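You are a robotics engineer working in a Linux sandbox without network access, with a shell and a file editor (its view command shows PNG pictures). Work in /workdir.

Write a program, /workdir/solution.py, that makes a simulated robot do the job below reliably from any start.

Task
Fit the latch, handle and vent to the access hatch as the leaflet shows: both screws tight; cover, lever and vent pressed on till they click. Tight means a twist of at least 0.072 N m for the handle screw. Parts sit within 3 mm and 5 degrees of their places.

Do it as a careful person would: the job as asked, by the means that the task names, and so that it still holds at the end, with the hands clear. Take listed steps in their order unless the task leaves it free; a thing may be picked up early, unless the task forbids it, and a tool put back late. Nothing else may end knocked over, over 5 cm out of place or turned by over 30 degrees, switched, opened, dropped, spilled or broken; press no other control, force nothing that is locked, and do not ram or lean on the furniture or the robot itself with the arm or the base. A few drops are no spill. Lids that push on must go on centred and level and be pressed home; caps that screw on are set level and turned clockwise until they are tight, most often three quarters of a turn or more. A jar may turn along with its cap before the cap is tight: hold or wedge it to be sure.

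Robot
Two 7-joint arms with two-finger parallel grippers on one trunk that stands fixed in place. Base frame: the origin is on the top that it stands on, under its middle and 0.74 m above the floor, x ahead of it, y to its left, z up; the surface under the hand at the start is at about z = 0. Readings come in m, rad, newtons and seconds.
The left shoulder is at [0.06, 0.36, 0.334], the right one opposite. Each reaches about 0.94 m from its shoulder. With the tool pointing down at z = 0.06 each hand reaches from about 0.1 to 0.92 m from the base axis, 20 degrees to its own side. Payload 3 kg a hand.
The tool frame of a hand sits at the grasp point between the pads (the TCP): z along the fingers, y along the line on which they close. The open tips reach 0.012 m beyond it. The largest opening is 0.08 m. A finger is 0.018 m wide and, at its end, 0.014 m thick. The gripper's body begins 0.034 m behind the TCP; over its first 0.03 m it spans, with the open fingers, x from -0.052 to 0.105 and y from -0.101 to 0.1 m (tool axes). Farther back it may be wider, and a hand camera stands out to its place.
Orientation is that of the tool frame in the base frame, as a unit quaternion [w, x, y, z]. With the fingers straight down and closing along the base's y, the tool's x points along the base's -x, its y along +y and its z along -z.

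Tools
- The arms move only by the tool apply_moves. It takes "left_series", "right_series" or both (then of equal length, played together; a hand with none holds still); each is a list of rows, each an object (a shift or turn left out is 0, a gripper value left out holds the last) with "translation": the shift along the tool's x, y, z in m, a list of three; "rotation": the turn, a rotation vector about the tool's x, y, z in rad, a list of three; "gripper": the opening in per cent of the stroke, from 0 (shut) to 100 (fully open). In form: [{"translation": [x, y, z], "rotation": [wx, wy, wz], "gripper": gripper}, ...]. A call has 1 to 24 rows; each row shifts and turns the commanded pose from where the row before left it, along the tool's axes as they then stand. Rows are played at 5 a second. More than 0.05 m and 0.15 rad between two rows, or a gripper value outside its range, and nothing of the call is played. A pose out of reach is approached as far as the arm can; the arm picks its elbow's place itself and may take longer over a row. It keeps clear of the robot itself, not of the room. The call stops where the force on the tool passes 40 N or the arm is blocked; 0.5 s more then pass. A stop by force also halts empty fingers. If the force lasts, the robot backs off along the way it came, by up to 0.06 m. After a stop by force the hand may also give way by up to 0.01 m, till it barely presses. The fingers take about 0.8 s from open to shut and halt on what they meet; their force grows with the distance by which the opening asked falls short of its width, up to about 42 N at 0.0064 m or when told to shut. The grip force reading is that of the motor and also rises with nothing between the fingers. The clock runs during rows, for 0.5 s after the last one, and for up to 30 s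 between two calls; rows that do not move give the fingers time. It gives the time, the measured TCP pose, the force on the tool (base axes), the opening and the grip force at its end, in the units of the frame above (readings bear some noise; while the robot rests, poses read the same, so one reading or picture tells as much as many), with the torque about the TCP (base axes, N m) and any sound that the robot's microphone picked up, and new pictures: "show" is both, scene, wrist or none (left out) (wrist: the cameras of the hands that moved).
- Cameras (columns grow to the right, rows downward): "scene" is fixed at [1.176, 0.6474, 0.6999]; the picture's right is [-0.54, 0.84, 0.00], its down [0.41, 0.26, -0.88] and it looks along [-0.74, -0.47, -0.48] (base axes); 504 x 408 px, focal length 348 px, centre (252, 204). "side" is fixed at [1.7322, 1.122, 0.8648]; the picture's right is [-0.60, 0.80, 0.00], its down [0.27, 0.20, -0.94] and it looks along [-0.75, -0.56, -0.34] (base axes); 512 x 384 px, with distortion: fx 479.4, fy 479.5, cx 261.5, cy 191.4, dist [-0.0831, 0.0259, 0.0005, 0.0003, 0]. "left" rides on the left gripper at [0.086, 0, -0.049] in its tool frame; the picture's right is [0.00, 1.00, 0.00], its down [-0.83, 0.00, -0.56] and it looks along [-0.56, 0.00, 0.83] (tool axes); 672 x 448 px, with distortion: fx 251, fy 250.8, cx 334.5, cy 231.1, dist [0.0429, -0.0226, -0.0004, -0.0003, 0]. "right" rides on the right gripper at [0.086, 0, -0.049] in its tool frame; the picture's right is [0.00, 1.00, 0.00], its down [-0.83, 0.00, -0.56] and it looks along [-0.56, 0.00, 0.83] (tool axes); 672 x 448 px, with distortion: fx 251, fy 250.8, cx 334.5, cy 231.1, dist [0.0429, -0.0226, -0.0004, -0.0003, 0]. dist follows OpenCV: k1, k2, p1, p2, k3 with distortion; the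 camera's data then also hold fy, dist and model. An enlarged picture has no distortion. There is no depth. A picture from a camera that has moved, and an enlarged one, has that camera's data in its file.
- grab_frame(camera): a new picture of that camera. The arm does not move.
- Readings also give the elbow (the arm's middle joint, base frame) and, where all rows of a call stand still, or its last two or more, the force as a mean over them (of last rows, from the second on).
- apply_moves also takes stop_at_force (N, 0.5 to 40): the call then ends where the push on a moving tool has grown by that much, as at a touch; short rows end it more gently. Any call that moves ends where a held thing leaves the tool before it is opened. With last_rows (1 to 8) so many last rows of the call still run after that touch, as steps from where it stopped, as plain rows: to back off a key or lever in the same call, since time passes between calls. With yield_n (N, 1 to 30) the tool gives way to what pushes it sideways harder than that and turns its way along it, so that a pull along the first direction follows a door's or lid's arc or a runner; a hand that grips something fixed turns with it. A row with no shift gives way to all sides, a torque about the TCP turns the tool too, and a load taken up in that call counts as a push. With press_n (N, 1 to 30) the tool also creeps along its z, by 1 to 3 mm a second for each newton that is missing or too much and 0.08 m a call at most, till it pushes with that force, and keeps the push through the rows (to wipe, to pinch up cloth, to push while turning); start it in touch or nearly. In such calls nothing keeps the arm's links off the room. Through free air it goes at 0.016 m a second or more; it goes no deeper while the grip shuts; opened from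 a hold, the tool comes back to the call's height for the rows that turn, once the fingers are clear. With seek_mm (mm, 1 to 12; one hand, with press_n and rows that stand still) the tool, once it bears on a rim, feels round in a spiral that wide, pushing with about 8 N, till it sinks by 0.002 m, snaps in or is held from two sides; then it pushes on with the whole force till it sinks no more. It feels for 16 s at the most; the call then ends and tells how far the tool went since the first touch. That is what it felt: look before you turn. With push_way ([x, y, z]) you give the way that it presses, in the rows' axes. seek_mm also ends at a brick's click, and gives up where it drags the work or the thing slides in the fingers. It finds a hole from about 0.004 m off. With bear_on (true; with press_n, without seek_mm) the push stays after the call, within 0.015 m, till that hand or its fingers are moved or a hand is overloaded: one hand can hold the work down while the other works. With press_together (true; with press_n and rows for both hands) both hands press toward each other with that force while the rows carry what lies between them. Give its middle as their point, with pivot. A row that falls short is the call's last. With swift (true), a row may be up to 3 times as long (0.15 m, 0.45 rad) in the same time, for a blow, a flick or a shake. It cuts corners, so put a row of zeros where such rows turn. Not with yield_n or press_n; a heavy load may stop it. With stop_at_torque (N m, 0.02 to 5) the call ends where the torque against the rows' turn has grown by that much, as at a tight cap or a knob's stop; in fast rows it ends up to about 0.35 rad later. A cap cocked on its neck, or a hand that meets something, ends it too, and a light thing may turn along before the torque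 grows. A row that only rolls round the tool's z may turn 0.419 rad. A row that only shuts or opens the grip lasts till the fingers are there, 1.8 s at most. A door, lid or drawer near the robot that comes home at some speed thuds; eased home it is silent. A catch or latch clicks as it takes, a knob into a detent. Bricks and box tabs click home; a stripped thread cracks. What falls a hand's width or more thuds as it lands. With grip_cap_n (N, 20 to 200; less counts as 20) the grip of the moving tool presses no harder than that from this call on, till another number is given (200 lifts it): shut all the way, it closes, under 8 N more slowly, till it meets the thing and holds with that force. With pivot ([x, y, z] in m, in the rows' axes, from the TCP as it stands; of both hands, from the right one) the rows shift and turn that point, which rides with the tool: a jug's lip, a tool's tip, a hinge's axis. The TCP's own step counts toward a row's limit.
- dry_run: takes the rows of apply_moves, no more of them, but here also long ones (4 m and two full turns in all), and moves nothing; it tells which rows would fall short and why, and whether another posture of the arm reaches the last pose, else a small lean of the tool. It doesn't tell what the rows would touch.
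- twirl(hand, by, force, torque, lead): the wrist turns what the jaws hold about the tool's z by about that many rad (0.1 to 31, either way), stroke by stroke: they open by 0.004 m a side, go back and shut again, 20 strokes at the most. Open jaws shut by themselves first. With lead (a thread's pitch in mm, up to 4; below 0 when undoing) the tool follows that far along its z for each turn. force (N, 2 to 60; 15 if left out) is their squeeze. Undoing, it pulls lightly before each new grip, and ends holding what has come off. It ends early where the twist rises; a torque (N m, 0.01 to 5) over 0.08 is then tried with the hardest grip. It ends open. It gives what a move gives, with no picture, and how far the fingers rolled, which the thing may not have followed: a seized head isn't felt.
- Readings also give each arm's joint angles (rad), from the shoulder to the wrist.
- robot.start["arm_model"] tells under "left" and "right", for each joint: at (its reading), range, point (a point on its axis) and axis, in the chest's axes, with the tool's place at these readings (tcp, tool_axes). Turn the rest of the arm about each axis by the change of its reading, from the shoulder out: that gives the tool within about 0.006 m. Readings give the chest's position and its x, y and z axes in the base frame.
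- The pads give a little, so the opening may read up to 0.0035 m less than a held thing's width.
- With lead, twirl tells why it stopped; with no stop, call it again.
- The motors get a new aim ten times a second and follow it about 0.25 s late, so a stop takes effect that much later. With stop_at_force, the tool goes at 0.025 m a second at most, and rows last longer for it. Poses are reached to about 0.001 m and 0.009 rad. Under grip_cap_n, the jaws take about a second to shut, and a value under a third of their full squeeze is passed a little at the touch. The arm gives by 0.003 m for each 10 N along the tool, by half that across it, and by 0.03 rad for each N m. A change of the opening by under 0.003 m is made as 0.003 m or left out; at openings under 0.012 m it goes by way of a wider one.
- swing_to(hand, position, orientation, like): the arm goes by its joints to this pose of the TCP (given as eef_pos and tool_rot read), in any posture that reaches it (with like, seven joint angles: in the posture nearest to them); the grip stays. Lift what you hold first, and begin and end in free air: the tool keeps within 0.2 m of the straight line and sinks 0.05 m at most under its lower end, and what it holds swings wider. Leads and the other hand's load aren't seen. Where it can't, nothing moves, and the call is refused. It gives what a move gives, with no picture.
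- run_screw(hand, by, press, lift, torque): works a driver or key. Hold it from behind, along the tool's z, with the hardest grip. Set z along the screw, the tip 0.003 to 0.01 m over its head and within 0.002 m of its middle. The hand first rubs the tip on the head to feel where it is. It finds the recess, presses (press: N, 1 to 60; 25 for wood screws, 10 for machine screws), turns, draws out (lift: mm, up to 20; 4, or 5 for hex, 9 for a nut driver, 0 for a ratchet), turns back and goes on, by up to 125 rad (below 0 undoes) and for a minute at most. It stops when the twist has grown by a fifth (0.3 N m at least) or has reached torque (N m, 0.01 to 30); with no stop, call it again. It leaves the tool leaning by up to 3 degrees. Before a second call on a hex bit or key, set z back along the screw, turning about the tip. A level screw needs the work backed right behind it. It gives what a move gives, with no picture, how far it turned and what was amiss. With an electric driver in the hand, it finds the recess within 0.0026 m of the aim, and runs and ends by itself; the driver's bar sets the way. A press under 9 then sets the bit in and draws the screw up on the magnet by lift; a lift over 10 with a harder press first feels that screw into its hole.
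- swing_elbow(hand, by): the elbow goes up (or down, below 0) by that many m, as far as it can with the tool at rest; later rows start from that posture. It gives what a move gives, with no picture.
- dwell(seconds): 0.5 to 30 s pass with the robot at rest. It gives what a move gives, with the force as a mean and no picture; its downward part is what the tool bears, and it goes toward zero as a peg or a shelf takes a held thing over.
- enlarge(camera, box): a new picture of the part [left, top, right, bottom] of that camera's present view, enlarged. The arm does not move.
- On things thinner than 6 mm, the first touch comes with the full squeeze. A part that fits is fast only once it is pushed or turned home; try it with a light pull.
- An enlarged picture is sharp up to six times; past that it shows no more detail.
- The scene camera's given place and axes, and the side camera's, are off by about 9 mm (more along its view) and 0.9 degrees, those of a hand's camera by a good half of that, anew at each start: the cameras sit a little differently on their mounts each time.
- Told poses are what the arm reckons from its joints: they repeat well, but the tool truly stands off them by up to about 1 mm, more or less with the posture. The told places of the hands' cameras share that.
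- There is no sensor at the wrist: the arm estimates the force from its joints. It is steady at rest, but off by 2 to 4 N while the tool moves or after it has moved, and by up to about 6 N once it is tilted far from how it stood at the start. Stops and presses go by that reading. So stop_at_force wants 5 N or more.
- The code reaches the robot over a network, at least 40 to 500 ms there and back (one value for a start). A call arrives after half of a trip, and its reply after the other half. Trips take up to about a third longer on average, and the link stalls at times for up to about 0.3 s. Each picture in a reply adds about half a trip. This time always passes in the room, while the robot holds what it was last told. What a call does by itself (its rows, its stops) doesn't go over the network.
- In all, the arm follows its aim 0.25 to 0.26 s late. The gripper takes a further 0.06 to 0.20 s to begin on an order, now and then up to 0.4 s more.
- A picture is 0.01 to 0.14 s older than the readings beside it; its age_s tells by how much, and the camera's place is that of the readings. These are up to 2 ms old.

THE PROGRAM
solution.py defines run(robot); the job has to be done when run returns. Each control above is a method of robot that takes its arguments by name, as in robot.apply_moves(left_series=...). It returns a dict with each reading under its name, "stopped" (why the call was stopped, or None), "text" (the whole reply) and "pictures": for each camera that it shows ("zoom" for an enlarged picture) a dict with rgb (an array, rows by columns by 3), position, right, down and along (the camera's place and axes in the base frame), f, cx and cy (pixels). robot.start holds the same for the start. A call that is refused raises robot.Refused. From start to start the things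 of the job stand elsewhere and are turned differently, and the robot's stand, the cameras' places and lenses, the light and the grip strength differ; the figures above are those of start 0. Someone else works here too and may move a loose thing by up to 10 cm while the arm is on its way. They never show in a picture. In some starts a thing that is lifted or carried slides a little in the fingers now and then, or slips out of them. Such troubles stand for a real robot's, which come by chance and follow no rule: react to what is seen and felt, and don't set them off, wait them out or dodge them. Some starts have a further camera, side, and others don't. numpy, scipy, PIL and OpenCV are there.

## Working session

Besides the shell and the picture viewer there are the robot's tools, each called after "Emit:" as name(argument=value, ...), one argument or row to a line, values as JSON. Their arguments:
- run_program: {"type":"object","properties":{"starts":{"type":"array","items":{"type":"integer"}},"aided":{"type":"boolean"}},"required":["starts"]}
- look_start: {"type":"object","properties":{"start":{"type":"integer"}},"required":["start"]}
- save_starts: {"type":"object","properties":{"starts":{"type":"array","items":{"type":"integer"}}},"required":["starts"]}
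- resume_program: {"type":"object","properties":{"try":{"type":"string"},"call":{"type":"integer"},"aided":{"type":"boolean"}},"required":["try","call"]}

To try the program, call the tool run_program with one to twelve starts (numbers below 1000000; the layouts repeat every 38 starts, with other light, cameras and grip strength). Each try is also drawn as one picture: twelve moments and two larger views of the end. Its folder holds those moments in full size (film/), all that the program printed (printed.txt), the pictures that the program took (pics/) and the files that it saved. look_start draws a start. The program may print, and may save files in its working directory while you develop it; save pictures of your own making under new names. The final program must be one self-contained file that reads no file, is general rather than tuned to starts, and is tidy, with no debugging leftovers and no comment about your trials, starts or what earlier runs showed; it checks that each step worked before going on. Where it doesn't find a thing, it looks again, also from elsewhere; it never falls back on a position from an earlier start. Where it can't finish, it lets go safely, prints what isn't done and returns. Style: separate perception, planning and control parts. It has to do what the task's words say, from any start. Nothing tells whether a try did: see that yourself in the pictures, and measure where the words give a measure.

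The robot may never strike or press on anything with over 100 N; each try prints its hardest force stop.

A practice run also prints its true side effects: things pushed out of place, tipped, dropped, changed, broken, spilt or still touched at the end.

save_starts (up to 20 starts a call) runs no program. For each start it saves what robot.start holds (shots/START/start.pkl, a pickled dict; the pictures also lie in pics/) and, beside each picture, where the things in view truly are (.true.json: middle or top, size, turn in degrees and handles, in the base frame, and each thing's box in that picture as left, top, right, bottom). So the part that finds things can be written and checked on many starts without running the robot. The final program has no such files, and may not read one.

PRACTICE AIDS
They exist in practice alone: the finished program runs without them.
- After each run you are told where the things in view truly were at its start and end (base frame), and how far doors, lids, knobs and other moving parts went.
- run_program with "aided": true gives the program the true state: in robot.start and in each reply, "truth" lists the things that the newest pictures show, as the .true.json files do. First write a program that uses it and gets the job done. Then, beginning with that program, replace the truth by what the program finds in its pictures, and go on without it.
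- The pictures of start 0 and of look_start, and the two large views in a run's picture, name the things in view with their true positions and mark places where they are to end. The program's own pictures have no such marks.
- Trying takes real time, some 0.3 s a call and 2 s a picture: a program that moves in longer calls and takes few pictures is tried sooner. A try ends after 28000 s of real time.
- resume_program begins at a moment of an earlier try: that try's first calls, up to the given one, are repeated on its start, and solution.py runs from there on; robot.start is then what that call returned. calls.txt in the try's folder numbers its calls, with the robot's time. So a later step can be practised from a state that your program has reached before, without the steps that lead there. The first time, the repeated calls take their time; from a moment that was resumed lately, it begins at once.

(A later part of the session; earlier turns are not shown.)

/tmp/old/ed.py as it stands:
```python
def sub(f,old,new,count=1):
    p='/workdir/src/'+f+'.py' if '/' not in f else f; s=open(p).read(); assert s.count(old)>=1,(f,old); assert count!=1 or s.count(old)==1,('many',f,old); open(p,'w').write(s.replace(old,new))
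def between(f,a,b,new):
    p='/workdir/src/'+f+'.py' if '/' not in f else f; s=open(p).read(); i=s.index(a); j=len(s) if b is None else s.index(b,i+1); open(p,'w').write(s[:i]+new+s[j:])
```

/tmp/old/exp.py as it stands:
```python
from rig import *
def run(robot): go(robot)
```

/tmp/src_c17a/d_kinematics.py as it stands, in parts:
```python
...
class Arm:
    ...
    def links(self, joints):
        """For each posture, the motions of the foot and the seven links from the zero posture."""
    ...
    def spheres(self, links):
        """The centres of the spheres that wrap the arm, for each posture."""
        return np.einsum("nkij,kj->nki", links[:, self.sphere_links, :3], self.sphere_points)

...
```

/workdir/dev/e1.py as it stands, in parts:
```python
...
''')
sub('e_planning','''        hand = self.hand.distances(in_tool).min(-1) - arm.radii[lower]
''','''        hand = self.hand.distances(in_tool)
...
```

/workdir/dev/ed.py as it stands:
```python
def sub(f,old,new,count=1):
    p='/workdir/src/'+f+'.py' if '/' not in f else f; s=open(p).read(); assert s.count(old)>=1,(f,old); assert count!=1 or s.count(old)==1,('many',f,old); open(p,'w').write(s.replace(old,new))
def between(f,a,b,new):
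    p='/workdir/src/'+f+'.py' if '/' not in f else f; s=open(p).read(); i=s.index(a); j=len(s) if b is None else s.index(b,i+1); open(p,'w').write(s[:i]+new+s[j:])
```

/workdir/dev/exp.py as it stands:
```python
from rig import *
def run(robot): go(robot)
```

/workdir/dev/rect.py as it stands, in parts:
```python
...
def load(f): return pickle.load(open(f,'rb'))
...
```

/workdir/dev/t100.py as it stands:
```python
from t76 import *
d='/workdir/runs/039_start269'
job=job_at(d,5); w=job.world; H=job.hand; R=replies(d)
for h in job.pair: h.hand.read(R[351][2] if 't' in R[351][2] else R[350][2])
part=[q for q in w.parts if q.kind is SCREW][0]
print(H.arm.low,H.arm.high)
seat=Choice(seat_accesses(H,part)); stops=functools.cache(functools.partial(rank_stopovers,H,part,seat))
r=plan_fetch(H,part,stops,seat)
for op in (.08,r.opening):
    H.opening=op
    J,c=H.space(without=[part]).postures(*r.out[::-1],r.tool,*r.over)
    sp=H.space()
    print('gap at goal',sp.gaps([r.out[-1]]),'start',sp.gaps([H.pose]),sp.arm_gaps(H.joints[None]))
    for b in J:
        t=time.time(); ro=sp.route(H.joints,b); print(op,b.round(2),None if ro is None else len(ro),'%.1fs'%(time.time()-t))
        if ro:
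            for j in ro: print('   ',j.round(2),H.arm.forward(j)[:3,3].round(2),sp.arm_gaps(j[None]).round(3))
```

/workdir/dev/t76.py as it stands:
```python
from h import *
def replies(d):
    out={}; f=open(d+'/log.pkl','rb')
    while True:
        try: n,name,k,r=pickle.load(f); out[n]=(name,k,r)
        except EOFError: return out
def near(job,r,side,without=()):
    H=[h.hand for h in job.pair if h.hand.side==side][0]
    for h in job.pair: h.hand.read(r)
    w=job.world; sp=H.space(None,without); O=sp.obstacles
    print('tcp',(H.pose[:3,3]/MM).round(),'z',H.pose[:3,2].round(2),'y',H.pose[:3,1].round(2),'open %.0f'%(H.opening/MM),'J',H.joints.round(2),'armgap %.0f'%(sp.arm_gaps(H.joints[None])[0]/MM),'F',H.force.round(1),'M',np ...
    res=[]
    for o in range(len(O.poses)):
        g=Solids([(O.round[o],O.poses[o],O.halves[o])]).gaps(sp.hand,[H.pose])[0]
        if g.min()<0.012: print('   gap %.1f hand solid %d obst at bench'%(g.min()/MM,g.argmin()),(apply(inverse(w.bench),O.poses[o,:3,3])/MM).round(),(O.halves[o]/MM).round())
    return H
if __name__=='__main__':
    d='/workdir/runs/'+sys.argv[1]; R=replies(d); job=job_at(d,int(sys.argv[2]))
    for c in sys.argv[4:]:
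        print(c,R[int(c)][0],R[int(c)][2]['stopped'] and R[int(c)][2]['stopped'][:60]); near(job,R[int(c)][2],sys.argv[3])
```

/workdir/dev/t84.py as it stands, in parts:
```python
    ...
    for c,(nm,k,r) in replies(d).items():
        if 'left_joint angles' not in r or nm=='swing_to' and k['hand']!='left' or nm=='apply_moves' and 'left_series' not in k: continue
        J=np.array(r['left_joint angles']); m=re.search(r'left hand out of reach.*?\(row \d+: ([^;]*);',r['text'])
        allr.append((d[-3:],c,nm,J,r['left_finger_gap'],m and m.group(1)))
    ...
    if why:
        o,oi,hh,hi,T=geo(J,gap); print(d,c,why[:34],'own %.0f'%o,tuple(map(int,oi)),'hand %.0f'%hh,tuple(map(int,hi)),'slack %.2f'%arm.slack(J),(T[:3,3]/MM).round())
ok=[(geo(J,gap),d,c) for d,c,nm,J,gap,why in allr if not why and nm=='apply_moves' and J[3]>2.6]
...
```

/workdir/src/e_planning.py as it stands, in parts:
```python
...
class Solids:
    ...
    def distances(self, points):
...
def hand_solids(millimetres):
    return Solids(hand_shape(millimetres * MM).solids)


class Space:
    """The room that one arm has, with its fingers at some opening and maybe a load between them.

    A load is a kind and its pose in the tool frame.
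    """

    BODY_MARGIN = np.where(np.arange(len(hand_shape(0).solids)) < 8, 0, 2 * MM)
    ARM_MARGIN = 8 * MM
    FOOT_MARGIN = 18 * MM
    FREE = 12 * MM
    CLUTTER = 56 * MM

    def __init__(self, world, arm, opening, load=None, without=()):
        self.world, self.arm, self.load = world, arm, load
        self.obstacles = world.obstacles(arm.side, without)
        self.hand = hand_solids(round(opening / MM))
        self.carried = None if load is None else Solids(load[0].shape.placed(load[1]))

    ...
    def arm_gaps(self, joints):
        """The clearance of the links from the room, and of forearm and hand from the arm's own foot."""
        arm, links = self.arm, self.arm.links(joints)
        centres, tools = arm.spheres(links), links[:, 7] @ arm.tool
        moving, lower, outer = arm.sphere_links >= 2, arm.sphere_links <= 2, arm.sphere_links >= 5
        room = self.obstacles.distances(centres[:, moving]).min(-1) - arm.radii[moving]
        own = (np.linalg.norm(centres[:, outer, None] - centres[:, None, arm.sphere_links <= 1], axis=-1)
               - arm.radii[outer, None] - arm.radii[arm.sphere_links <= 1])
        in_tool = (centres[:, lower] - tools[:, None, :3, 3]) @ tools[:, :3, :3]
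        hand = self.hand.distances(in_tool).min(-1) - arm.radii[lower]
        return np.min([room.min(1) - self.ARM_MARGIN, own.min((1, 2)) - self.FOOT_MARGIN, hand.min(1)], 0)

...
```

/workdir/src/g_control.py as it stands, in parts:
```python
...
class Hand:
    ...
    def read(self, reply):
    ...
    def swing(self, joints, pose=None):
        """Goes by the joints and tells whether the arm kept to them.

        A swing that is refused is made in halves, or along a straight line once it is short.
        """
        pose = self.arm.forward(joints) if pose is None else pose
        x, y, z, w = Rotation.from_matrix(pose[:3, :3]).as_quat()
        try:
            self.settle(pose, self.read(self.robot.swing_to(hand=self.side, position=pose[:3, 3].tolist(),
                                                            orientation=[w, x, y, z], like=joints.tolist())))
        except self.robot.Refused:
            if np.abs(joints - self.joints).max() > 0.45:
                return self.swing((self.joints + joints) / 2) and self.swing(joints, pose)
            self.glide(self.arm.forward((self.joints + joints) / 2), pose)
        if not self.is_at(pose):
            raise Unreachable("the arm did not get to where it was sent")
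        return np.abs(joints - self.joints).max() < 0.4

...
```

```bash
cd /workdir/dev; export OMP_NUM_THREADS=1; cat > t102.py <<'E'
from t76 import *
import glob
A=Arm(load('/workdir/shots/0/start.pkl'),'left'); hs=hand_solids(80)
B=[];OK=[]
for d in sorted(glob.glob('/workdir/runs/03[4-9]_*')):
    for n,(name,k,r) in replies(d).items():
        if 'left_joint angles' not in r: continue
        j=np.array(r['left_joint angles'])
        if "left hand out of reach" in r.get('text','') and "robot's body" in r['text']: B.append((d[-3:],n,j))
        elif name=='swing_to' and k['hand']=='left' and j[3]>2.4: OK.append(j)
pickle.dump((B,OK),open('/tmp/selfc.pkl','wb'))
def terms(J):
    L=A.links(J); c=A.spheres(L); T=L[:,7]@A.tool
    lower=A.sphere_links<=3; outer=A.sphere_links>=5
    own=np.linalg.norm(c[:,outer,None]-c[:,None,A.sphere_links<=1],axis=-1)-A.radii[outer,None]-A.radii[A.sphere_links<=1]
    h=hs.distances((c[:,lower]-T[:,None,:3,3])@T[:,:3,:3])-A.radii[lower][:,None]
    return own,h,T
own,h,T=terms(np.array([b[2] for b in B]))
for b,o,hh,t in zip(B,own,h,T):
    print(b[0],b[1],b[2].round(2),'own %.0f'%(o.min()/MM),np.unravel_index(o.argmin(),o.shape)[0],np.unravel_index(o.argmin(),o.shape)[1],'hand %.0f'%(hh.min()/MM),*np.unravel_index(hh.argmin(),hh.shape),t[:3,3].round(2))
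own,h,T=terms(np.array(OK)); print(len(OK))
print('own',np.sort(own.min((1,2))/MM)[:20].round())
for s in range(h.shape[2]): print(s,np.sort(h[:,:,s].min(1)/MM)[:10].round())
E
python3 t102.py
```

```text
Traceback (most recent call last):
  File "/workdir/dev/t102.py", line 6, in <module>
    for n,(name,k,r) in replies(d).items():
                        ~~~~~~~^^^
  File "/workdir/dev/t76.py", line 3, in replies
    out={}; f=open(d+'/log.pkl','rb')
              ~~~~^^^^^^^^^^^^^^^^^^^
FileNotFoundError: [Errno 2] No such file or directory: '/workdir/runs/035_start139/log.pkl'
```

```bash
cd /workdir/dev; export OMP_NUM_THREADS=1; sed -i "s|    for n,(name,k,r) in replies(d).items():|    if not os.path.exists(d+'/log.pkl'): continue\n&|" t102.py; python3 t102.py | cut -c1-130 | tail -50
```

```text
135 217 [ 1.99 -0.22 -0.99  2.89  2.68 -0.41 -2.24] own 9 10 4 hand 4 0 13 [0.19 0.23 0.12]
135 218 [ 1.99 -0.22 -0.99  2.89  2.68 -0.41 -2.24] own 9 10 4 hand 5 0 13 [0.19 0.23 0.12]
135 223 [ 2.01 -0.61 -1.32  2.93  2.26 -0.4   0.3 ] own 14 9 4 hand 22 4 12 [0.22 0.22 0.11]
135 268 [ 1.77 -0.98 -1.43  2.9   2.36 -0.36 -1.58] own 16 9 4 hand 14 0 12 [0.23 0.19 0.14]
135 269 [ 1.77 -0.98 -1.43  2.9   2.36 -0.36 -1.58] own 16 9 4 hand 14 0 12 [0.23 0.19 0.14]
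135 270 [ 1.77 -0.98 -1.43  2.9   2.36 -0.36 -1.58] own 16 9 4 hand 14 0 12 [0.23 0.19 0.14]
172 548 [ 1.47  0.36 -0.95  2.77 -2.88 -0.48 -0.88] own 51 10 4 hand 13 1 8 [0.2  0.31 0.09]
172 554 [ 1.33  0.52 -0.83  2.75 -2.63 -0.39 -1.13] own 70 10 0 hand 14 1 9 [0.2  0.31 0.05]
172 555 [ 1.33  0.52 -0.84  2.75 -2.64 -0.39 -1.13] own 70 10 0 hand 14 1 9 [0.2  0.31 0.05]
172 570 [ 1.06  0.19 -0.36  2.78  2.88 -0.49 -3.38] own 71 10 4 hand 12 1 8 [0.21 0.31 0.1 ]
216 459 [ 2.09 -0.65 -1.62  2.85  2.25 -0.47 -0.48] own 43 9 4 hand 13 1 9 [0.23 0.26 0.09]
216 462 [ 2.1  -0.65 -1.64  2.85  2.24 -0.46 -0.48] own 44 9 4 hand 12 1 9 [0.23 0.26 0.09]
216 464 [ 2.1  -0.65 -1.63  2.85  2.24 -0.46 -0.48] own 44 9 4 hand 12 1 9 [0.23 0.26 0.09]
216 465 [ 2.1  -0.65 -1.63  2.85  2.24 -0.46 -0.48] own 44 9 4 hand 12 1 9 [0.23 0.26 0.09]
216 480 [ 0.13  0.24 -0.25  2.83 -2.27 -0.5   0.31] own 65 3 4 hand 14 1 8 [0.24 0.26 0.09]
216 486 [-0.24  0.33  0.11  2.8  -2.31 -0.38  0.33] own 78 6 0 hand 15 1 9 [0.24 0.26 0.07]
216 487 [-0.24  0.33  0.1   2.8  -2.32 -0.39  0.33] own 78 6 0 hand 14 1 9 [0.23 0.26 0.07]
216 569 [ 2.19 -0.36 -1.23  2.91  2.33 -0.48 -0.63] own 18 10 4 hand 5 4 12 [0.22 0.23 0.12]
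217 421 [ 0.92 -0.05 -0.21  2.85  2.79 -0.39 -1.09] own 59 10 4 hand 4 0 9 [0.24 0.28 0.12]
217 430 [-0.77  0.23  1.38  2.83  2.61 -0.32 -2.9 ] own 27 9 3 hand 18 1 13 [0.23 0.26 0.09]
223 384 [ 0.83 -0.74 -0.94  2.93 -2.08 -0.29 -0.79] own -4 3 4 hand 72 4 12 [0.35 0.19 0.32]
249 87 [-0.66  0.6   0.48  2.7  -2.53 -0.54 -2.91] own 92 10 0 hand 16 1 9 [0.22 0.22 0.09]
249 89 [-0.66  0.6   0.48  2.7  -2.53 -0.54 -2.91] own 93 10 0 hand 17 1 9 [0.22 0.22 0.09]
249 90 [-0.66  0.6   0.48  2.7  -2.53 -0.54 -2.91] own 93 10 0 hand 17 1 9 [0.22 0.22 0.09]
262 1232 [ 2.15  0.43 -1.62  2.84 -2.54 -0.49  1.47] own 24 10 4 hand 1 0 12 [0.21 0.26 0.11]
269 433 [-0.86  0.44  1.3   2.82  2.43 -0.49 -1.94] own 48 10 3 hand 13 1 13 [0.23 0.31 0.09]
269 434 [-0.86  0.44  1.3   2.82  2.43 -0.49 -1.93] own 48 10 3 hand 13 1 13 [0.23 0.31 0.09]
281 345 [-0.48  0.15  1.03  2.83  2.59 -0.34 -2.75] own 43 9 3 hand 16 1 13 [0.24 0.31 0.09]
288 174 [ 1.77  0.46 -1.49  2.81 -2.49 -0.49  1.31] own 40 10 4 hand 10 1 8 [0.24 0.3  0.1 ]
288 490 [-0.16  0.02  0.25  3.01 -1.94 -0.2   0.61] own 13 6 0 hand 18 0 12 [0.24 0.22 0.09]
292 411 [ 2.07 -0.65 -1.61  2.85  2.26 -0.46 -0.48] own 41 9 4 hand 12 1 9 [0.23 0.25 0.09]
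292 425 [-0.66  0.3   0.63  2.76 -2.67 -0.39  0.74] own 64 10 3 hand 15 1 9 [0.23 0.25 0.09]
292 431 [-0.44  0.34  0.35  2.77 -2.5  -0.38  0.52] own 83 10 0 hand 15 1 9 [0.23 0.25 0.07]
4320
own [ 0.  1.  3.  6.  6.  7. 11. 12. 12. 13. 14. 14. 14. 14. 14. 15. 15. 15. 15. 16.]
0 [19. 21. 22. 22. 24. 26. 28. 28. 29. 30.]
1 [25. 26. 26. 26. 27. 27. 28. 28. 29. 41.]
2 [20. 22. 22. 22. 25. 27. 28. 29. 29. 30.]
3 [25. 26. 26. 26. 27. 27. 27. 28. 28. 40.]
4 [25. 25. 29. 29. 31. 32. 32. 32. 33. 33.]
5 [28. 29. 29. 29. 29. 30. 30. 33. 34. 41.]
6 [26. 28. 32. 32. 32. 32. 32. 33. 33. 33.]
7 [28. 29. 29. 30. 30. 30. 31. 37. 38. 39.]
8 [ 7. 10. 11. 11. 12. 13. 13. 15. 15. 15.]
9 [ 1.  2.  3.  4.  6.  8. 10. 10. 11. 11.]
10 [37. 46. 48. 48. 49. 50. 51. 53. 55. 57.]
11 [32. 38. 38. 39. 40. 40. 44. 45. 45. 47.]
12 [-1. -1. -1.  1.  1.  1.  2.  2.  3.  3.]
13 [15. 16. 17. 17. 18. 18. 19. 20. 20. 23.]
14 [10. 10. 11. 15. 16. 17. 18. 20. 20. 20.]
```

```bash
cd /workdir/dev; export OMP_NUM_THREADS=1; cat > t103.py <<'E'
from t76 import *
B,OK=pickle.load(open('/tmp/selfc.pkl','rb'))
exec('def terms'+open('t102.py').read().split('def terms')[1].split('own,h,T=')[0])
A=Arm(load('/workdir/shots/0/start.pkl'),'left'); hs=hand_solids(80)
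own,h,T=terms(np.array(OK))
for k in range(5): print('sphere',k,np.sort(h[:,k].min(1)/MM)[:24].round())
ob,hb,Tb=terms(np.array([b[2] for b in B]))
print(len(B)); print(np.sort(hb[:,1].min(1)/MM).round()); print(np.sort(hb[:,2].min(1)/MM).round()[:10])
E
python3 t103.py
```

```text
sphere 0 [ 1.  2.  3.  4.  5.  5.  6.  6.  7.  9.  9. 10. 11. 12. 12. 12. 12. 12. 13. 13. 13. 13. 13. 13.]
sphere 1 [ 7. 10. 11. 11. 11. 11. 12. 12. 12. 13. 13. 14. 14. 15. 17. 17. 17. 17. 18. 18. 19. 19. 19. 20.]
sphere 2 [33. 36. 38. 38. 38. 39. 39. 40. 40. 41. 41. 42. 44. 44. 45. 47. 47. 47. 47. 48. 48. 48. 49. 49.]
sphere 3 [ 1.  2.  2.  3.  5.  5.  6.  6.  7.  7.  7.  8.  9.  9.  9.  9. 10. 10. 10. 11. 11. 11. 12. 14.]
sphere 4 [-1. -1. -1.  1.  3.  4.  4.  5.  6.  6.  6.  6.  6.  7.  7.  7.  7.  7.  7.  8.  8.  8.  9. 10.]
43
[  6.   7.  10.  12.  12.  12.  12.  12.  12.  12.  13.  13.  13.  13.  14.  14.  14.  14.  14.  14.  15.  15.  15.  15.  15.  15.  16.  16.  17.  17.  18.  26.  29.
  30.  32.  32.  32.  35.  35.  54.  58.  63. 162.]
[19. 19. 24. 24. 26. 27. 27. 27. 27. 36.]
```

```bash
cd /workdir/dev; export OMP_NUM_THREADS=1; python3 - <<'E'
from ed import *
sub('e_planning','''        hand = self.hand.distances(in_tool).min(-1) - arm.radii[lower]
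''','''        is_low = centres[:, lower, 2] < arm.shoulder[2] - 0.15
        hand = self.hand.distances(in_tool).min(-1) - arm.radii[lower] - self.LOW_FOOT_MARGIN * is_low
''')
sub('e_planning','''    FOOT_MARGIN = 18 * MM
''','''    FOOT_MARGIN, LOW_FOOT_MARGIN = 18 * MM, 13 * MM
''')
E
python3 t100.py | tail -5; (timeout 570 python3 t25.py 3 22 26 8 21 11 28 > o1 2>&1 &); timeout 540 python3 t25.py 20 15 23 2 19 33 37 > o2 2>&1; cat o1 o2 | cut -c1-220
```

```text
0.017 [ 1.46  0.39 -0.99  2.75 -2.8  -0.55 -0.74] 4 1.2s
    [ 0.62  0.08 -0.02  2.58  2.58 -0.54 -2.48] [0.35 0.28 0.15] [0.065]
    [-0.22 -0.21  0.24  2.94  0.69  0.3  -1.88] [0.41 0.38 0.14] [0.067]
    [ 0.25 -0.48 -0.48  2.75 -2.51 -0.55  0.4 ] [0.35 0.29 0.28] [0.067]
    [ 1.46  0.39 -0.99  2.75 -2.8  -0.55 -0.74] [0.2  0.3  0.09] [0.013]
3 park latch [520, 15] HATCH [ 45. 120.] 15 (lat:0/0) spi:45/45 way:first screw HATCH [  0. -30.] 0 (fir:1/1) fir:46/38 (sec:14/14) sec:46/38 (lev:37/52) <30/60> lev:0/0 92s
22 spi:23/23 c6 (fir:16/16) fir:46/38 (sec:7/7) sec:46/38 way:lever [no way 0] FAIL lever **LIFT (lev:7/7) <38/52> lev:7/7 47s
26 spi:22/23 c5 (fir:14/14) fir:46/38 way:second screw HATCH [45. -0.] 0 (sec:37/37) sec:46/38 <10/60> lev:0/0 32s
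8 spi:22/23 (fir:1/1) fir:46/37 (sec:31/31) sec:46/37 <45/45> lev:7/8 34s
21 spi:45/45 (fir:1/1) fir:46/38 (sec:1/1) sec:46/38 (lev:15/15) <45/45> lev:0/0 64s
11 spi:23/23 c5 (fir:8/7) fir:46/38 (sec:31/31) sec:46/38 (lev:45/45) <37/53> lev:0/0 39s
28 spi:22/23 c5 (fir:1/1) fir:46/38 way:second screw HATCH [45.  0.] 0 (sec:22/22) sec:46/38 <14/60> lev:0/0 35s
20 park latch [520, 75] park first screw [535, 225] HATCH [ 0. 90.] 0 spi:23/22 c6 ros:31/30 (fir:0/0) fir:46/38 (sec:0/0) sec:46/38 way:lever [no way 8] FAIL lever **LIFT (lev:16/15) <45/45> lev:0/0 46s
15 park latch [520, 45] HATCH [-30.  90.] 30 spi:22/22 c5 ros:44/45 (fir:14/14) fir:46/37 (sec:37/37) sec:46/38 (lev:1/0) <45/45> lev:0/0 48s
23 park latch [505, 210] park first screw [535, 0] park rose cover [400, 165] HATCH [ 0. 75.] 45 spi:23/23 c5 (fir:15/0) fir:46/38 way:second screw HATCH [ 30. -15.] -30 (sec:1/1) sec:46/37 (lev:11/37) <45/45> lev:0/0 53
2 park latch [520, -30] park cassette [535, 60] HATCH [15. 60.] 75 spi:23/23 c6 (fir:8/7) fir:46/38 (sec:38/38) sec:46/38 (lev:30/30) <45/45> lev:0/0 44s
19 spi:23/23 c5 (fir:1/1) fir:46/38 (sec:1/1) sec:46/37 (lev:15/15) <45/45> lev:0/0 41s
33 spi:23/23 c5 (fir:0/0) fir:46/38 (sec:31/31) sec:46/37 (lev:16/15) <45/45> lev:0/0 38s
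37 spi:22/23 c7 way:cassette park lever [235, 210] HATCH [-30.   0.] 0 (cas:38/38) (fir:38/38) fir:46/38 (sec:23/23) sec:46/38 <45/45> lev:0/0 75s
```

```bash
cd /workdir; grep " ck " runs/039_start269/log.txt; printf "from rig import *\ndef run(robot): go(robot,ck='/workdir/runs/039_start269/my/ck_5.pkl')\n" > dev/exp.py; cat dev/exp.py
```

```text
 ck 1 call 42
 ck 2 call 233
 ck 3 call 264
 ck 4 call 320
 ck 5 call 346
from rig import *
def run(robot): go(robot,ck='/workdir/runs/039_start269/my/ck_5.pkl')
```

Emit:
resume_program(
  try="039_start269",
  call=346,
)

```text
start 269: the program ran to its end; ended at 1443 s after 412 calls; force stops 0; side effects: none; picture: runs/040_start269/film.png
truly, at the start (base frame, m): access hatch middle [0.467, 0.084, 0.029], turned 9.0 degrees; tubular latch middle [0.556, 0.259, 0.009], turned -98.0 degrees; square spindle middle [0.211, 0.212, 0.04], turned 180.0 degrees; spring cassette middle [0.437, 0.301, 0.005], turned -27.0 degrees; inner rose plate middle [0.679, 0.074, 0.005], turned -158.0 degrees; handle screw middle [0.37, 0.275, 0.003], turned -154.0 degrees; rose cover middle [0.732, 0.298, 0.008], turned -153.0 degrees; lever handle middle [0.255, 0.245, 0.022], turned -91.0 degrees; round vent middle [0.713, 0.189, 0.011], turned 6.0 degrees; access hatch leaflet middle [0.479, -0.12, 0.203], turned -179.0 degrees; trim sleeve middle [0.88, 0.07, 0.021], turned 180.0 degrees; flow knob middle [0.88, 0.16, 0.013], turned 180.0 degrees; heating manifold leaflet middle [0.472, -0.331, 0.203], turned 0.0 degrees; diverter cartridge middle [0.955, 0.051, 0.034], turned 180.0 degrees; electric cross screwdriver middle [0.243, 0.091, 0.159], turned 180.0 degrees; knob insert middle [0.88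, 0.24, 0.008], turned 180.0 degrees
truly, at the end (base frame, m): access hatch middle [0.495, 0.199, 0.029], turned 23.0 degrees; tubular latch middle [0.579, 0.159, 0.031], turned 23.0 degrees; spring cassette middle [0.569, 0.183, 0.045], turned -10.0 degrees; inner rose plate middle [0.568, 0.184, 0.056], turned -158.0 degrees; handle screw middle [0.55, 0.176, 0.052], turned 153.0 degrees; rose cover middle [0.568, 0.184, 0.062], turned -158.0 degrees; lever handle middle [0.549, 0.231, 0.091], turned 22.0 degrees; round vent middle [0.431, 0.191, 0.053], turned -18.0 degrees; electric cross screwdriver middle [0.241, 0.092, 0.159], turned 180.0 degrees; access hatch leaflet middle [0.479, -0.12, 0.203], turned -179.0 degrees; heating manifold leaflet middle [0.472, -0.331, 0.203], turned 0.0 degrees
truly, parts that move: way bar (green end pushed in: it drives in; red: o slides from -5 (shut) to 5 (open) mm: 5 at the start, 5 to 5 on the way, 5 at the end; electric cross screwdriver shaft turns from 0 (shut) to 360 (open) degrees: -0 at the start, -4564.5 to -0 on the way, -4564.5 at the end
END real 927 calls 755 t 1443.0
```

```bash
cd /workdir; printf "from rig import *\ndef run(robot): go(robot)\n" > dev/exp.py; cat src/a_geometry.py; sed -n '1,/^def best_fit/p' src/c_search.py
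```

```text
"""Fits the latch, handle and vent to the access hatch, in the order of the leaflet.

The file has five parts: geometry, models, perception, planning and control, followed by the job.
Lengths are in metres, angles in radians, and poses are 4 x 4 matrices.
"""
import collections
import contextlib
import functools
import itertools
import math
import operator

import cv2
import numpy as np
from scipy import ndimage
from scipy.sparse import csgraph
from scipy.spatial.transform import Rotation

MM = 0.001
DEG = math.pi / 180
EX, EY, EZ = np.eye(3)


# ======================================================================================
# Geometry
# ======================================================================================

def unit(v):
    v = np.asarray(v, float)
    return v / np.maximum(np.linalg.norm(v, axis=-1, keepdims=True), 1e-12)


def skew(v):
    return np.array([[0, -v[2], v[1]], [v[2], 0, -v[0]], [-v[1], v[0], 0]])


def rotations(axis, angles):
    """Rotation matrices about one axis, for an array of angles."""
    k = skew(axis)
    angles = np.asarray(angles, float)[..., None, None]
    return np.eye(3) + np.sin(angles) * k + (1 - np.cos(angles)) * (k @ k)


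def rotation_of(vector):
    angle = float(np.linalg.norm(vector))
    return rotations(np.asarray(vector) / angle, angle) if angle > 1e-12 else np.eye(3)


def vector_of(rotation):
    return Rotation.from_matrix(rotation).as_rotvec()


def frame(position=(0, 0, 0), rotation=None):
    pose = np.eye(4)
    pose[:3, 3] = position
    if rotation is not None:
        pose[:3, :3] = rotation
    return pose


def shift(x=0.0, y=0.0, z=0.0):
    return frame((x, y, z))


def turn(axis, angle):
    return frame(rotation=rotations(axis, angle))


def flat(x, y, z, yaw):
    return frame((x, y, z), rotations(EZ, yaw))


def inverse(pose):
    return frame(-pose[:3, :3].T @ pose[:3, 3], pose[:3, :3].T)


def rigid(pose):
    """The pose without the rounding errors that products pile up."""
    return frame(pose[:3, 3], Rotation.from_matrix(pose[:3, :3]).as_matrix())


def moved(pose, offset):
    """The pose shifted along the axes that it is given in."""
    return frame(pose[:3, 3] + offset, pose[:3, :3])


def apply(pose, points):
    return np.asarray(points, float) @ pose[:3, :3].T + pose[:3, 3]


def place_of(pose):
    return pose[:3, 3].copy()


def yaw_of(pose):
    return math.atan2(pose[1, 0], pose[0, 0])


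def wrap(angle):
    return (angle + math.pi) % (2 * math.pi) - math.pi


def bearing(azimuth, slant):
    """The direction that leans from straight up toward the azimuth."""
    return np.array([math.sin(slant) * math.cos(azimuth), math.sin(slant) * math.sin(azimuth), math.cos(slant)])


def angle_between(a, b):
    return math.acos(float(np.clip(unit(a) @ unit(b), -1, 1)))


def difference(a, b):
    """Distance and angle between two poses."""
    cosine = (np.trace(a[:3, :3].T @ b[:3, :3]) - 1) / 2
    return float(np.linalg.norm(a[:3, 3] - b[:3, 3])), math.acos(float(np.clip(cosine, -1, 1)))


def blend(a, b, share):
    step = vector_of(a[:3, :3].T @ b[:3, :3]) * share
    return frame(a[:3, 3] + (b[:3, 3] - a[:3, 3]) * share, a[:3, :3] @ rotation_of(step))


def axes_from(z, y):
    """The rotation whose z axis is z and whose y axis is as near to y as it can be."""
    z = unit(z)
    x = unit(np.cross(y, z))
    return np.column_stack([x, np.cross(z, x), z])


# ======================================================================================
# Perception: searching the bench
# ======================================================================================

def edge_pixels(picture):
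    """The pixels on edges, with a second pixel further along the edge, and how plain each edge is."""
    across, down = (cv2.Sobel(picture.tones, cv2.CV_32F, *order, scale=1 / 8) for order in ((1, 0), (0, 1)))
    xx, yy, xy = np.sum(across * across, 2), np.sum(down * down, 2), np.sum(across * down, 2)
    strength = np.sqrt((xx + yy) / 2 + np.hypot((xx - yy) / 2, xy))
    rows, columns = np.nonzero(strength > 0.014)
    angles = np.arctan2(2 * xy[rows, columns], (xx - yy)[rows, columns]) / 2
    pixels, normals = np.column_stack([columns, rows]), np.column_stack([np.cos(angles), np.sin(angles)])
    peak = strength[rows, columns]
    keep = (peak >= sample(strength, pixels + normals)) & (peak > sample(strength, pixels - normals))
    keep &= picture.shows(pixels)
    return pixels[keep], (pixels + normals[:, ::-1] * (-1, 1))[keep], (peak ** 2 / (peak ** 2 + 0.045 ** 2))[keep]


def unexplained_edges(picture, known):
    """The picture's edge pixels without those that belong to the known shapes at their poses."""
    pixels, further, belief = picture.edges
    drawn = np.zeros((*picture.size[::-1], 2), np.float32)
    for shape, pose in known:
        points, tangents, _, _ = visible_edges(shape, apply(inverse(pose), place_of(picture.pose)))
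        (starts, depth), (ends, _) = (picture.project(apply(pose, points + side * shape.spacing * tangents))
                                      for side in (-0.6, 0.6))
        for i in np.nonzero(picture.shows(starts, -20))[0]:
            cv2.line(drawn, starts[i].round().astype(int), ends[i].round().astype(int),
                     unit(ends[i] - starts[i]).tolist(), max(3, round(2.5 * MM * picture.focal / depth[i])))
    keep = np.abs(np.sum(drawn[pixels[:, 1], pixels[:, 0]] * (further - pixels), 1)) < 0.95
    return pixels[keep], further[keep], belief[keep]


def outline_of(solid):
    shape = Shape()
    shape.solids = [solid]
    return shape.corners()


class EdgeMap:
    """The edges of several pictures laid onto level planes over a patch, sorted by their direction.

    Edges at a plane's height fall together in all pictures. The patch is given in the origin's axes.
    """

    DIRECTIONS = 8
    LAYER = 4 * MM

    def __init__(self, pictures, origin, patch, cell, known=()):
        self.pictures, self.origin, self.cell = pictures, origin, cell
        self.known = [solid for shape, pose in known for solid in shape.placed(pose)]
        self.edges = [unexplained_edges(picture, known) for picture in pictures]
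        self.low = np.array(patch[0], float)
        self.size = np.ceil((patch[1] - self.low) / cell).astype(int) + 1
        self.grid = np.stack(np.meshgrid(*(np.arange(n) for n in self.size)), -1) * cell + self.low
        self.layers = {}

    def cells(self, picture, directions, height):
        """Where rays from the camera meet the plane."""
        eye = apply(inverse(self.origin), place_of(picture.pose))
        ways = directions @ self.origin[:3, :3]
        return (eye[:2] + ways[:, :2] * (height - eye[2]) / np.minimum(ways[:, 2:], -0.05) - self.low) / self.cell

    def seen(self, picture, height):
        """Which cells of the plane a picture shows."""
        def paint(directions, value):
            hull = cv2.convexHull(self.cells(picture, directions, height).astype(np.float32))
            cv2.fillConvexPoly(mask, np.round(hull * 8).astype(np.int32), value, shift=3)

        mask = np.zeros(self.size[::-1], np.uint8)
        paint(picture.ray(np.array([(0, 0), (1, 0), (1, 1), (0, 1)]) * (picture.size - 9) + 4), 1)
        for solid in [*self.known, *picture.in_the_way]:
            corners = outline_of(solid)
            if corners[:, 2].max() > height + 1 * MM:
                corners[:, 2] = np.maximum(corners[:, 2], height)
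                paint(unit(corners - place_of(picture.pose)), 0)
        return cv2.erode(mask, np.ones((3, 3), np.uint8))

    def layer(self, index):
        if index not in self.layers:
            height = index * self.LAYER
            total = np.zeros((*self.size[::-1], self.DIRECTIONS), np.float32)
            count = np.zeros(self.size[::-1], np.float32)
            for picture, (pixels, further, belief) in zip(self.pictures, self.edges):
                mask = self.seen(picture, height)
                x, y, w, h = cv2.boundingRect(mask)
                if w * h:
                    at, to = (self.cells(picture, picture.ray(p), height) - (x, y) for p in (pixels, further))
                    keep = np.all((at > 0) & (at < (w - 1, h - 1)), 1)
                    angles = np.arctan2(*(to - at)[keep].T[::-1]) * self.DIRECTIONS / math.pi
                    columns, rows = np.round(at[keep]).astype(int).T
                    found = np.zeros((h, w, self.DIRECTIONS), np.float32)
                    for near in (np.floor(angles), np.floor(angles) + 1):
                        np.maximum.at(found, (rows, columns, near.astype(int) % self.DIRECTIONS),
                                      (belief[keep] * np.minimum(2 - 2 * np.abs(angles - near), 1)).astype(np.float32))
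                    found = 0.3 * found + 0.7 * cv2.dilate(found, np.ones((3, 3), np.uint8))
                    total[y:y + h, x:x + w] += found * mask[y:y + h, x:x + w, None]
                    count += mask
            mean = total / (count[..., None] + 0.4)
            clutter = cv2.blur(mean.mean(2), (9, 9))
            self.layers[index] = np.ascontiguousarray((mean - clutter[..., None]).transpose(2, 0, 1))
        return self.layers[index]

    def scores(self, points, tangents, weights):
        """How well edge points match the map, for each cell that their origin may lie over."""
        scores = np.zeros(self.size[::-1], np.float32)
        directions = np.round(np.arctan2(tangents[:, 1], tangents[:, 0]) * self.DIRECTIONS / math.pi).astype(int)
        steps = np.round(points / (self.cell, self.cell, self.LAYER)).astype(int)
        w, h = self.size
        for (x, y, z), direction, weight in zip(steps, directions % self.DIRECTIONS, weights / weights.sum()):
            into = scores[max(-y, 0):h - max(y, 0), max(-x, 0):w - max(x, 0)]
            cv2.scaleAdd(self.layer(z)[direction, max(y, 0):h + min(y, 0), max(x, 0):w + min(x, 0)], weight, into, into)
        return scores

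    def search(self, shape, pose, yaws, allowed, count=1, most=48):
        """The best places of a shape that lies like the pose over the origin, turned by any of the yaws."""
        points, tangents, _, weights = visible_edges(shape, apply(inverse(pose), (0.01, 0.02, 3)))
        chosen = np.unique(np.linspace(0, len(points) - 1, most).round().astype(int))
        points, tangents, weights = apply(pose, points[chosen]), tangents[chosen] @ pose[:3, :3].T, weights[chosen]
        best, best_yaw = np.full(self.size[::-1], -1, np.float32), np.zeros(self.size[::-1], np.float32)
        for yaw in yaws:
            rotation = rotations(EZ, yaw)
            scores = self.scores(points @ rotation.T, tangents @ rotation.T, weights)
            best_yaw[scores > best] = yaw
            np.maximum(best, scores, out=best)
        return self.peaks(best, best_yaw, pose, allowed, count)

    def peaks(self, best, best_yaw, pose, allowed, count):
        best, found = np.where(allowed, best, np.float32(-1)), []
        for _ in range(count):
            _, score, _, cell = cv2.minMaxLoc(best)
            x, y = self.low + np.array(cell) * self.cell
            found.append((score, self.origin @ flat(x, y, 0, best_yaw[cell[::-1]]) @ pose))
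            cv2.circle(best, cell, round(14 * MM / self.cell), -1, -1)
        return found

    def spots(self, height):
        """How much each cell of a plane stands out from its surroundings, in all pictures that show it."""
        total, count = np.zeros((2, *self.size[::-1]), np.float32)
        width = 2 * round(13 * MM / self.cell) + 1
        for picture in self.pictures:
            mask = self.seen(picture, height)
            x, y, w, h = cv2.boundingRect(mask)
            if w * h:
                points = np.dstack([self.grid[y:y + h, x:x + w], np.full((h, w), height)])
                tones = sample(picture.tones, picture.project(apply(self.origin, points))[0])
                levels = np.clip((tones - (2, -1, -1)) * (70, 110, 110), 0, 255)
                step = (levels - cv2.medianBlur(levels.astype(np.uint8), width)) / (70, 110, 110)
                contrast = np.clip(-step[..., 1] / 0.3, 0, 0.75) + np.clip(np.abs(step[..., 0]) / 0.9, 0, 0.6)
                total[y:y + h, x:x + w] += np.minimum(contrast, 1) * mask[y:y + h, x:x + w]
                count += mask
        return total / (count + 0.3)

    def search_screws(self, level, allowed, count):
        """The best places of spots that look like a screw lying at that level."""
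        spots = cv2.GaussianBlur(self.spots(level + 3 * MM), (0, 0), 0.6 * MM / self.cell)
        lying = SCREW.lying(SCREW.ups[0], 0, 0, 0, level)
        axis = unit(lying[:3, 2] * (1, 1, 0))
        basis = np.array([axis, np.cross(EZ, axis)]) * MM

        def mean_at(rotation, places):
            steps = np.round(np.array(places) @ basis @ rotation.T / self.cell).astype(int) + margin
            return sum(padded[y:y + self.size[1], x:x + self.size[0]] for x, y, _ in steps) / len(places)

        margin = round(22 * MM / self.cell)
        padded = np.pad(spots, margin)
        best, best_yaw = np.full((2, *self.size[::-1]), -1, np.float32)
        for yaw in np.arange(36) * 10 * DEG:
            rotation = rotations(EZ, yaw)
            inner = [mean_at(rotation, [(x + dx, 0) for dx in (-2.5, 0, 2.5)]) for x in (-8.5, 0, 8)]
            head = mean_at(rotation, [(10.5, -3.2), (10.5, 3.2)]) - mean_at(rotation, [(-10.5, -3.6), (-10.5, 3.6)])
            ends = [mean_at(rotation, [(side * x, y) for x in (17, 19) for y in (-1, 1)]) for side in (-1, 1)]
            sides = [mean_at(rotation, [(x, side * 7.5) for x in (-11, -6, -1, 4)]) for side in (-1, 1)]
            scores = (0.5 * np.min(inner, 0) + 0.5 * np.mean(inner, 0) + 0.2 * head
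                      - 0.7 * np.max(ends, 0) - 0.35 * sum(sides))
            best_yaw[scores > best] = yaw
            np.maximum(best, scores, out=best)
        return self.peaks(best, best_yaw, lying, allowed, count)


def yellow_places(picture):
    """Where the yellow blobs of a picture would be if they were the driver's grip, with their sizes."""
    tones, eye = picture.tones, place_of(picture.pose)
    yellow = ((tones[..., 1] - np.median(tones[..., 1]) > 0.75) & (tones[..., 2] > 0.3)).astype(np.uint8)
    _, _, boxes, centres = cv2.connectedComponentsWithStats(cv2.morphologyEx(yellow, cv2.MORPH_CLOSE, np.ones((5, 5))))
    for area, ray in zip(boxes[1:, cv2.CC_STAT_AREA], picture.ray(centres[1:])):
        distance = (0.17 - eye[2]) / min(ray[2], -0.2)
        size = area * (distance / picture.focal) ** 2 * (ray @ picture.pose[:3, 2]) ** 3
        if area > 40 and 600 * MM ** 2 < size < 8000 * MM ** 2:
            yield area, eye + ray * distance


def find_bench(picture, near):
    """The score and the pose of the holders, with the driver near a place."""
    edges = EdgeMap([picture], shift(near[0], near[1]), np.array([[-0.5, -0.5], [0.5, 0.5]]), 4 * MM)
    return edges.search(LANDMARKS, np.eye(4), np.arange(180) * 2 * DEG, np.linalg.norm(edges.grid, axis=-1) < 0.07,
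                        most=150)[0]


def refine_bench(pictures, bench, known):
    edges = EdgeMap(pictures, bench, np.array([[-0.12, -0.1], [0.16, 0.28]]), 2 * MM, known)
    _, pose = edges.search(HOLDERS, np.eye(4), np.arange(-6, 6, 0.7) * DEG, np.linalg.norm(edges.grid, axis=-1) < 0.05,
                           most=200)[0]
    return Fit(pictures, HOLDERS, pose, spread(3, 3, 0, 0, 0, 1), 3 * MM, edges.known)


MOUNT_SPREAD = spread(4, 4, 9, 0.5, 0.5, 0.5)


def find_hatch(pictures, bench, patch, known):
    """The best fit of the hatch, for a camera whose mount may still be off."""
    edges = EdgeMap(pictures, bench, patch, 4 * MM, known)
    _, pose = edges.search(HATCH.shape, np.eye(4), np.arange(180) * 2 * DEG, True, most=120)[0]
    return max((Fit(pictures, HATCH.shape, pose @ turn(EZ, half), spread(8, 8, 0, 0, 0, 3), reach, edges.known,
                    mount_spread=MOUNT_SPREAD) for half in (0, math.pi) for reach in (16 * MM, 30 * MM)),
               key=lambda fit: fit.score)


def fit_mount(far, near, mount, hatch, blockers):
    """Sets the mount that the pictures share so that all of them agree on the hatch. Gives the last fit."""
    best, random = (None, None), np.random.default_rng(1)
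    for attempt in range(8):
        mount[:] = mount if attempt == 0 else twisted(np.eye(4), random.normal(0, MOUNT_SPREAD * (attempt > 1)))
        pose = hatch
        for pictures, reach in ((far, 25), (far, 10), (far + near, 6), (far + near, 2)):
            fit = Fit(pictures, HATCH.shape, pose, spread(5, 5, 0, 0, 0, 2), reach * MM, blockers,
                      mount_spread=MOUNT_SPREAD)
            mount[:], pose = mount @ fit.mount_change, fit.pose
        if best[0] is None or fit.score > best[0].score:
            best = fit, mount.copy()
        if fit.score > 0.82:
            break
    mount[:] = best[1]
    return best[0]


def best_fit(pictures, shape, poses, pose_spread, reach, blockers, restarts=0, pivot=None, worth="merit"):
```

```bash
cd /workdir; cat src/*.py > /tmp/all.py; python3 - <<'E'
import ast,re,collections
s=open('/tmp/all.py').read(); t=ast.parse(s)
words=collections.Counter(re.findall(r'[A-Za-z_]\w*',s))
names=set()
for n in ast.walk(t):
    if isinstance(n,(ast.FunctionDef,ast.ClassDef)): names.add(n.name)
    elif isinstance(n,ast.Name) and isinstance(n.ctx,ast.Store): names.add(n.id)
    elif isinstance(n,ast.Attribute) and isinstance(n.ctx,ast.Store): names.add(n.attr)
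    elif isinstance(n,ast.alias): names.add((n.asname or n.name).split('.')[0])
    elif isinstance(n,ast.arg): names.add(n.arg)
print('used once:',[n for n in names if words[n]<2])
for f in ast.walk(t):
    if isinstance(f,ast.FunctionDef):
        st={n.id for n in ast.walk(f) if isinstance(n,ast.Name) and isinstance(n.ctx,ast.Store)}|{a.arg for a in f.args.args}
        ld={n.id for n in ast.walk(f) if isinstance(n,ast.Name) and isinstance(n.ctx,ast.Load)}
        u=st-ld-{'_','self','cls'}
        if u: print(f.name,u)
print(len(s.split('\n')),'lines; over 120:',sum(len(l)>120 for l in s.split('\n')),'max',max(map(len,s.split('\n'))))
E
python3 -m pyflakes /tmp/all.py 2>&1 | head -3
```

```text
used once: ['ndimage']
resting_like {'world'}
3041 lines; over 120: 32 max 131
python3.13: No module named pyflakes
```

```bash
cd /workdir; wc -l src/*.py; grep -n "ndimage" src/*.py; grep -n "resting_like" -A3 src/*.py | head -50; awk 'length > 120 {print FILENAME": "FNR": "length}' src/*.py
```

```text
   127 src/a_geometry.py
    99 src/b_models.py
   189 src/b_parts.py
   246 src/c_perception.py
   362 src/c_search.py
   109 src/d_kinematics.py
   303 src/e_planning.py
   233 src/f_choices.py
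   332 src/f_moves.py
   165 src/g_control.py
   306 src/h_sight.py
   201 src/i_handling.py
   368 src/j_job.py
  3040 total
src/a_geometry.py:15:from scipy import ndimage
src/c_search.py:353:def resting_like(world, kind, pose):
src/c_search.py-354-    """The poses near the given one in which a part rests flat on the bench or on the hatch."""
src/c_search.py-355-    middle, up = apply(pose, kind.middle), pose[2, :3]
src/c_search.py-356-    spin = turn(EZ, math.atan2(up[1], up[0]) if kind.is_round and abs(up[2]) < 0.7 else 0)
--
src/h_sight.py:177:        rests = [] if kind is LEVER or is_standing else resting_like(self.world, kind, pose)
src/h_sight.py-178-        rests = [rest for rest in rests if has_room(self.world, part, rest)]
src/h_sight.py-179-        fits = [self.match(part, pictures, rests, LYING_SPREAD, 4 * MM, 3)] if rests else []
src/h_sight.py-180-        if kind is LEVER and is_on_spindle(self.world, pose):
src/b_parts.py: 13: 122
src/c_search.py: 268: 124
src/c_search.py: 280: 122
src/c_search.py: 284: 121
src/c_search.py: 301: 123
src/c_search.py: 305: 121
src/c_search.py: 331: 123
src/e_planning.py: 184: 128
src/e_planning.py: 264: 126
src/e_planning.py: 286: 125
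src/f_choices.py: 111: 125
src/f_choices.py: 133: 122
src/f_choices.py: 160: 124
src/f_choices.py: 172: 125
src/f_moves.py: 33: 125
src/f_moves.py: 65: 121
src/f_moves.py: 133: 125
src/f_moves.py: 190: 123
src/f_moves.py: 252: 122
src/f_moves.py: 264: 125
src/f_moves.py: 311: 128
src/h_sight.py: 63: 125
src/h_sight.py: 119: 121
src/h_sight.py: 135: 125
src/h_sight.py: 271: 126
src/h_sight.py: 303: 123
src/i_handling.py: 84: 122
src/i_handling.py: 113: 124
src/j_job.py: 20: 131
src/j_job.py: 167: 123
src/j_job.py: 183: 123
src/j_job.py: 244: 131
```

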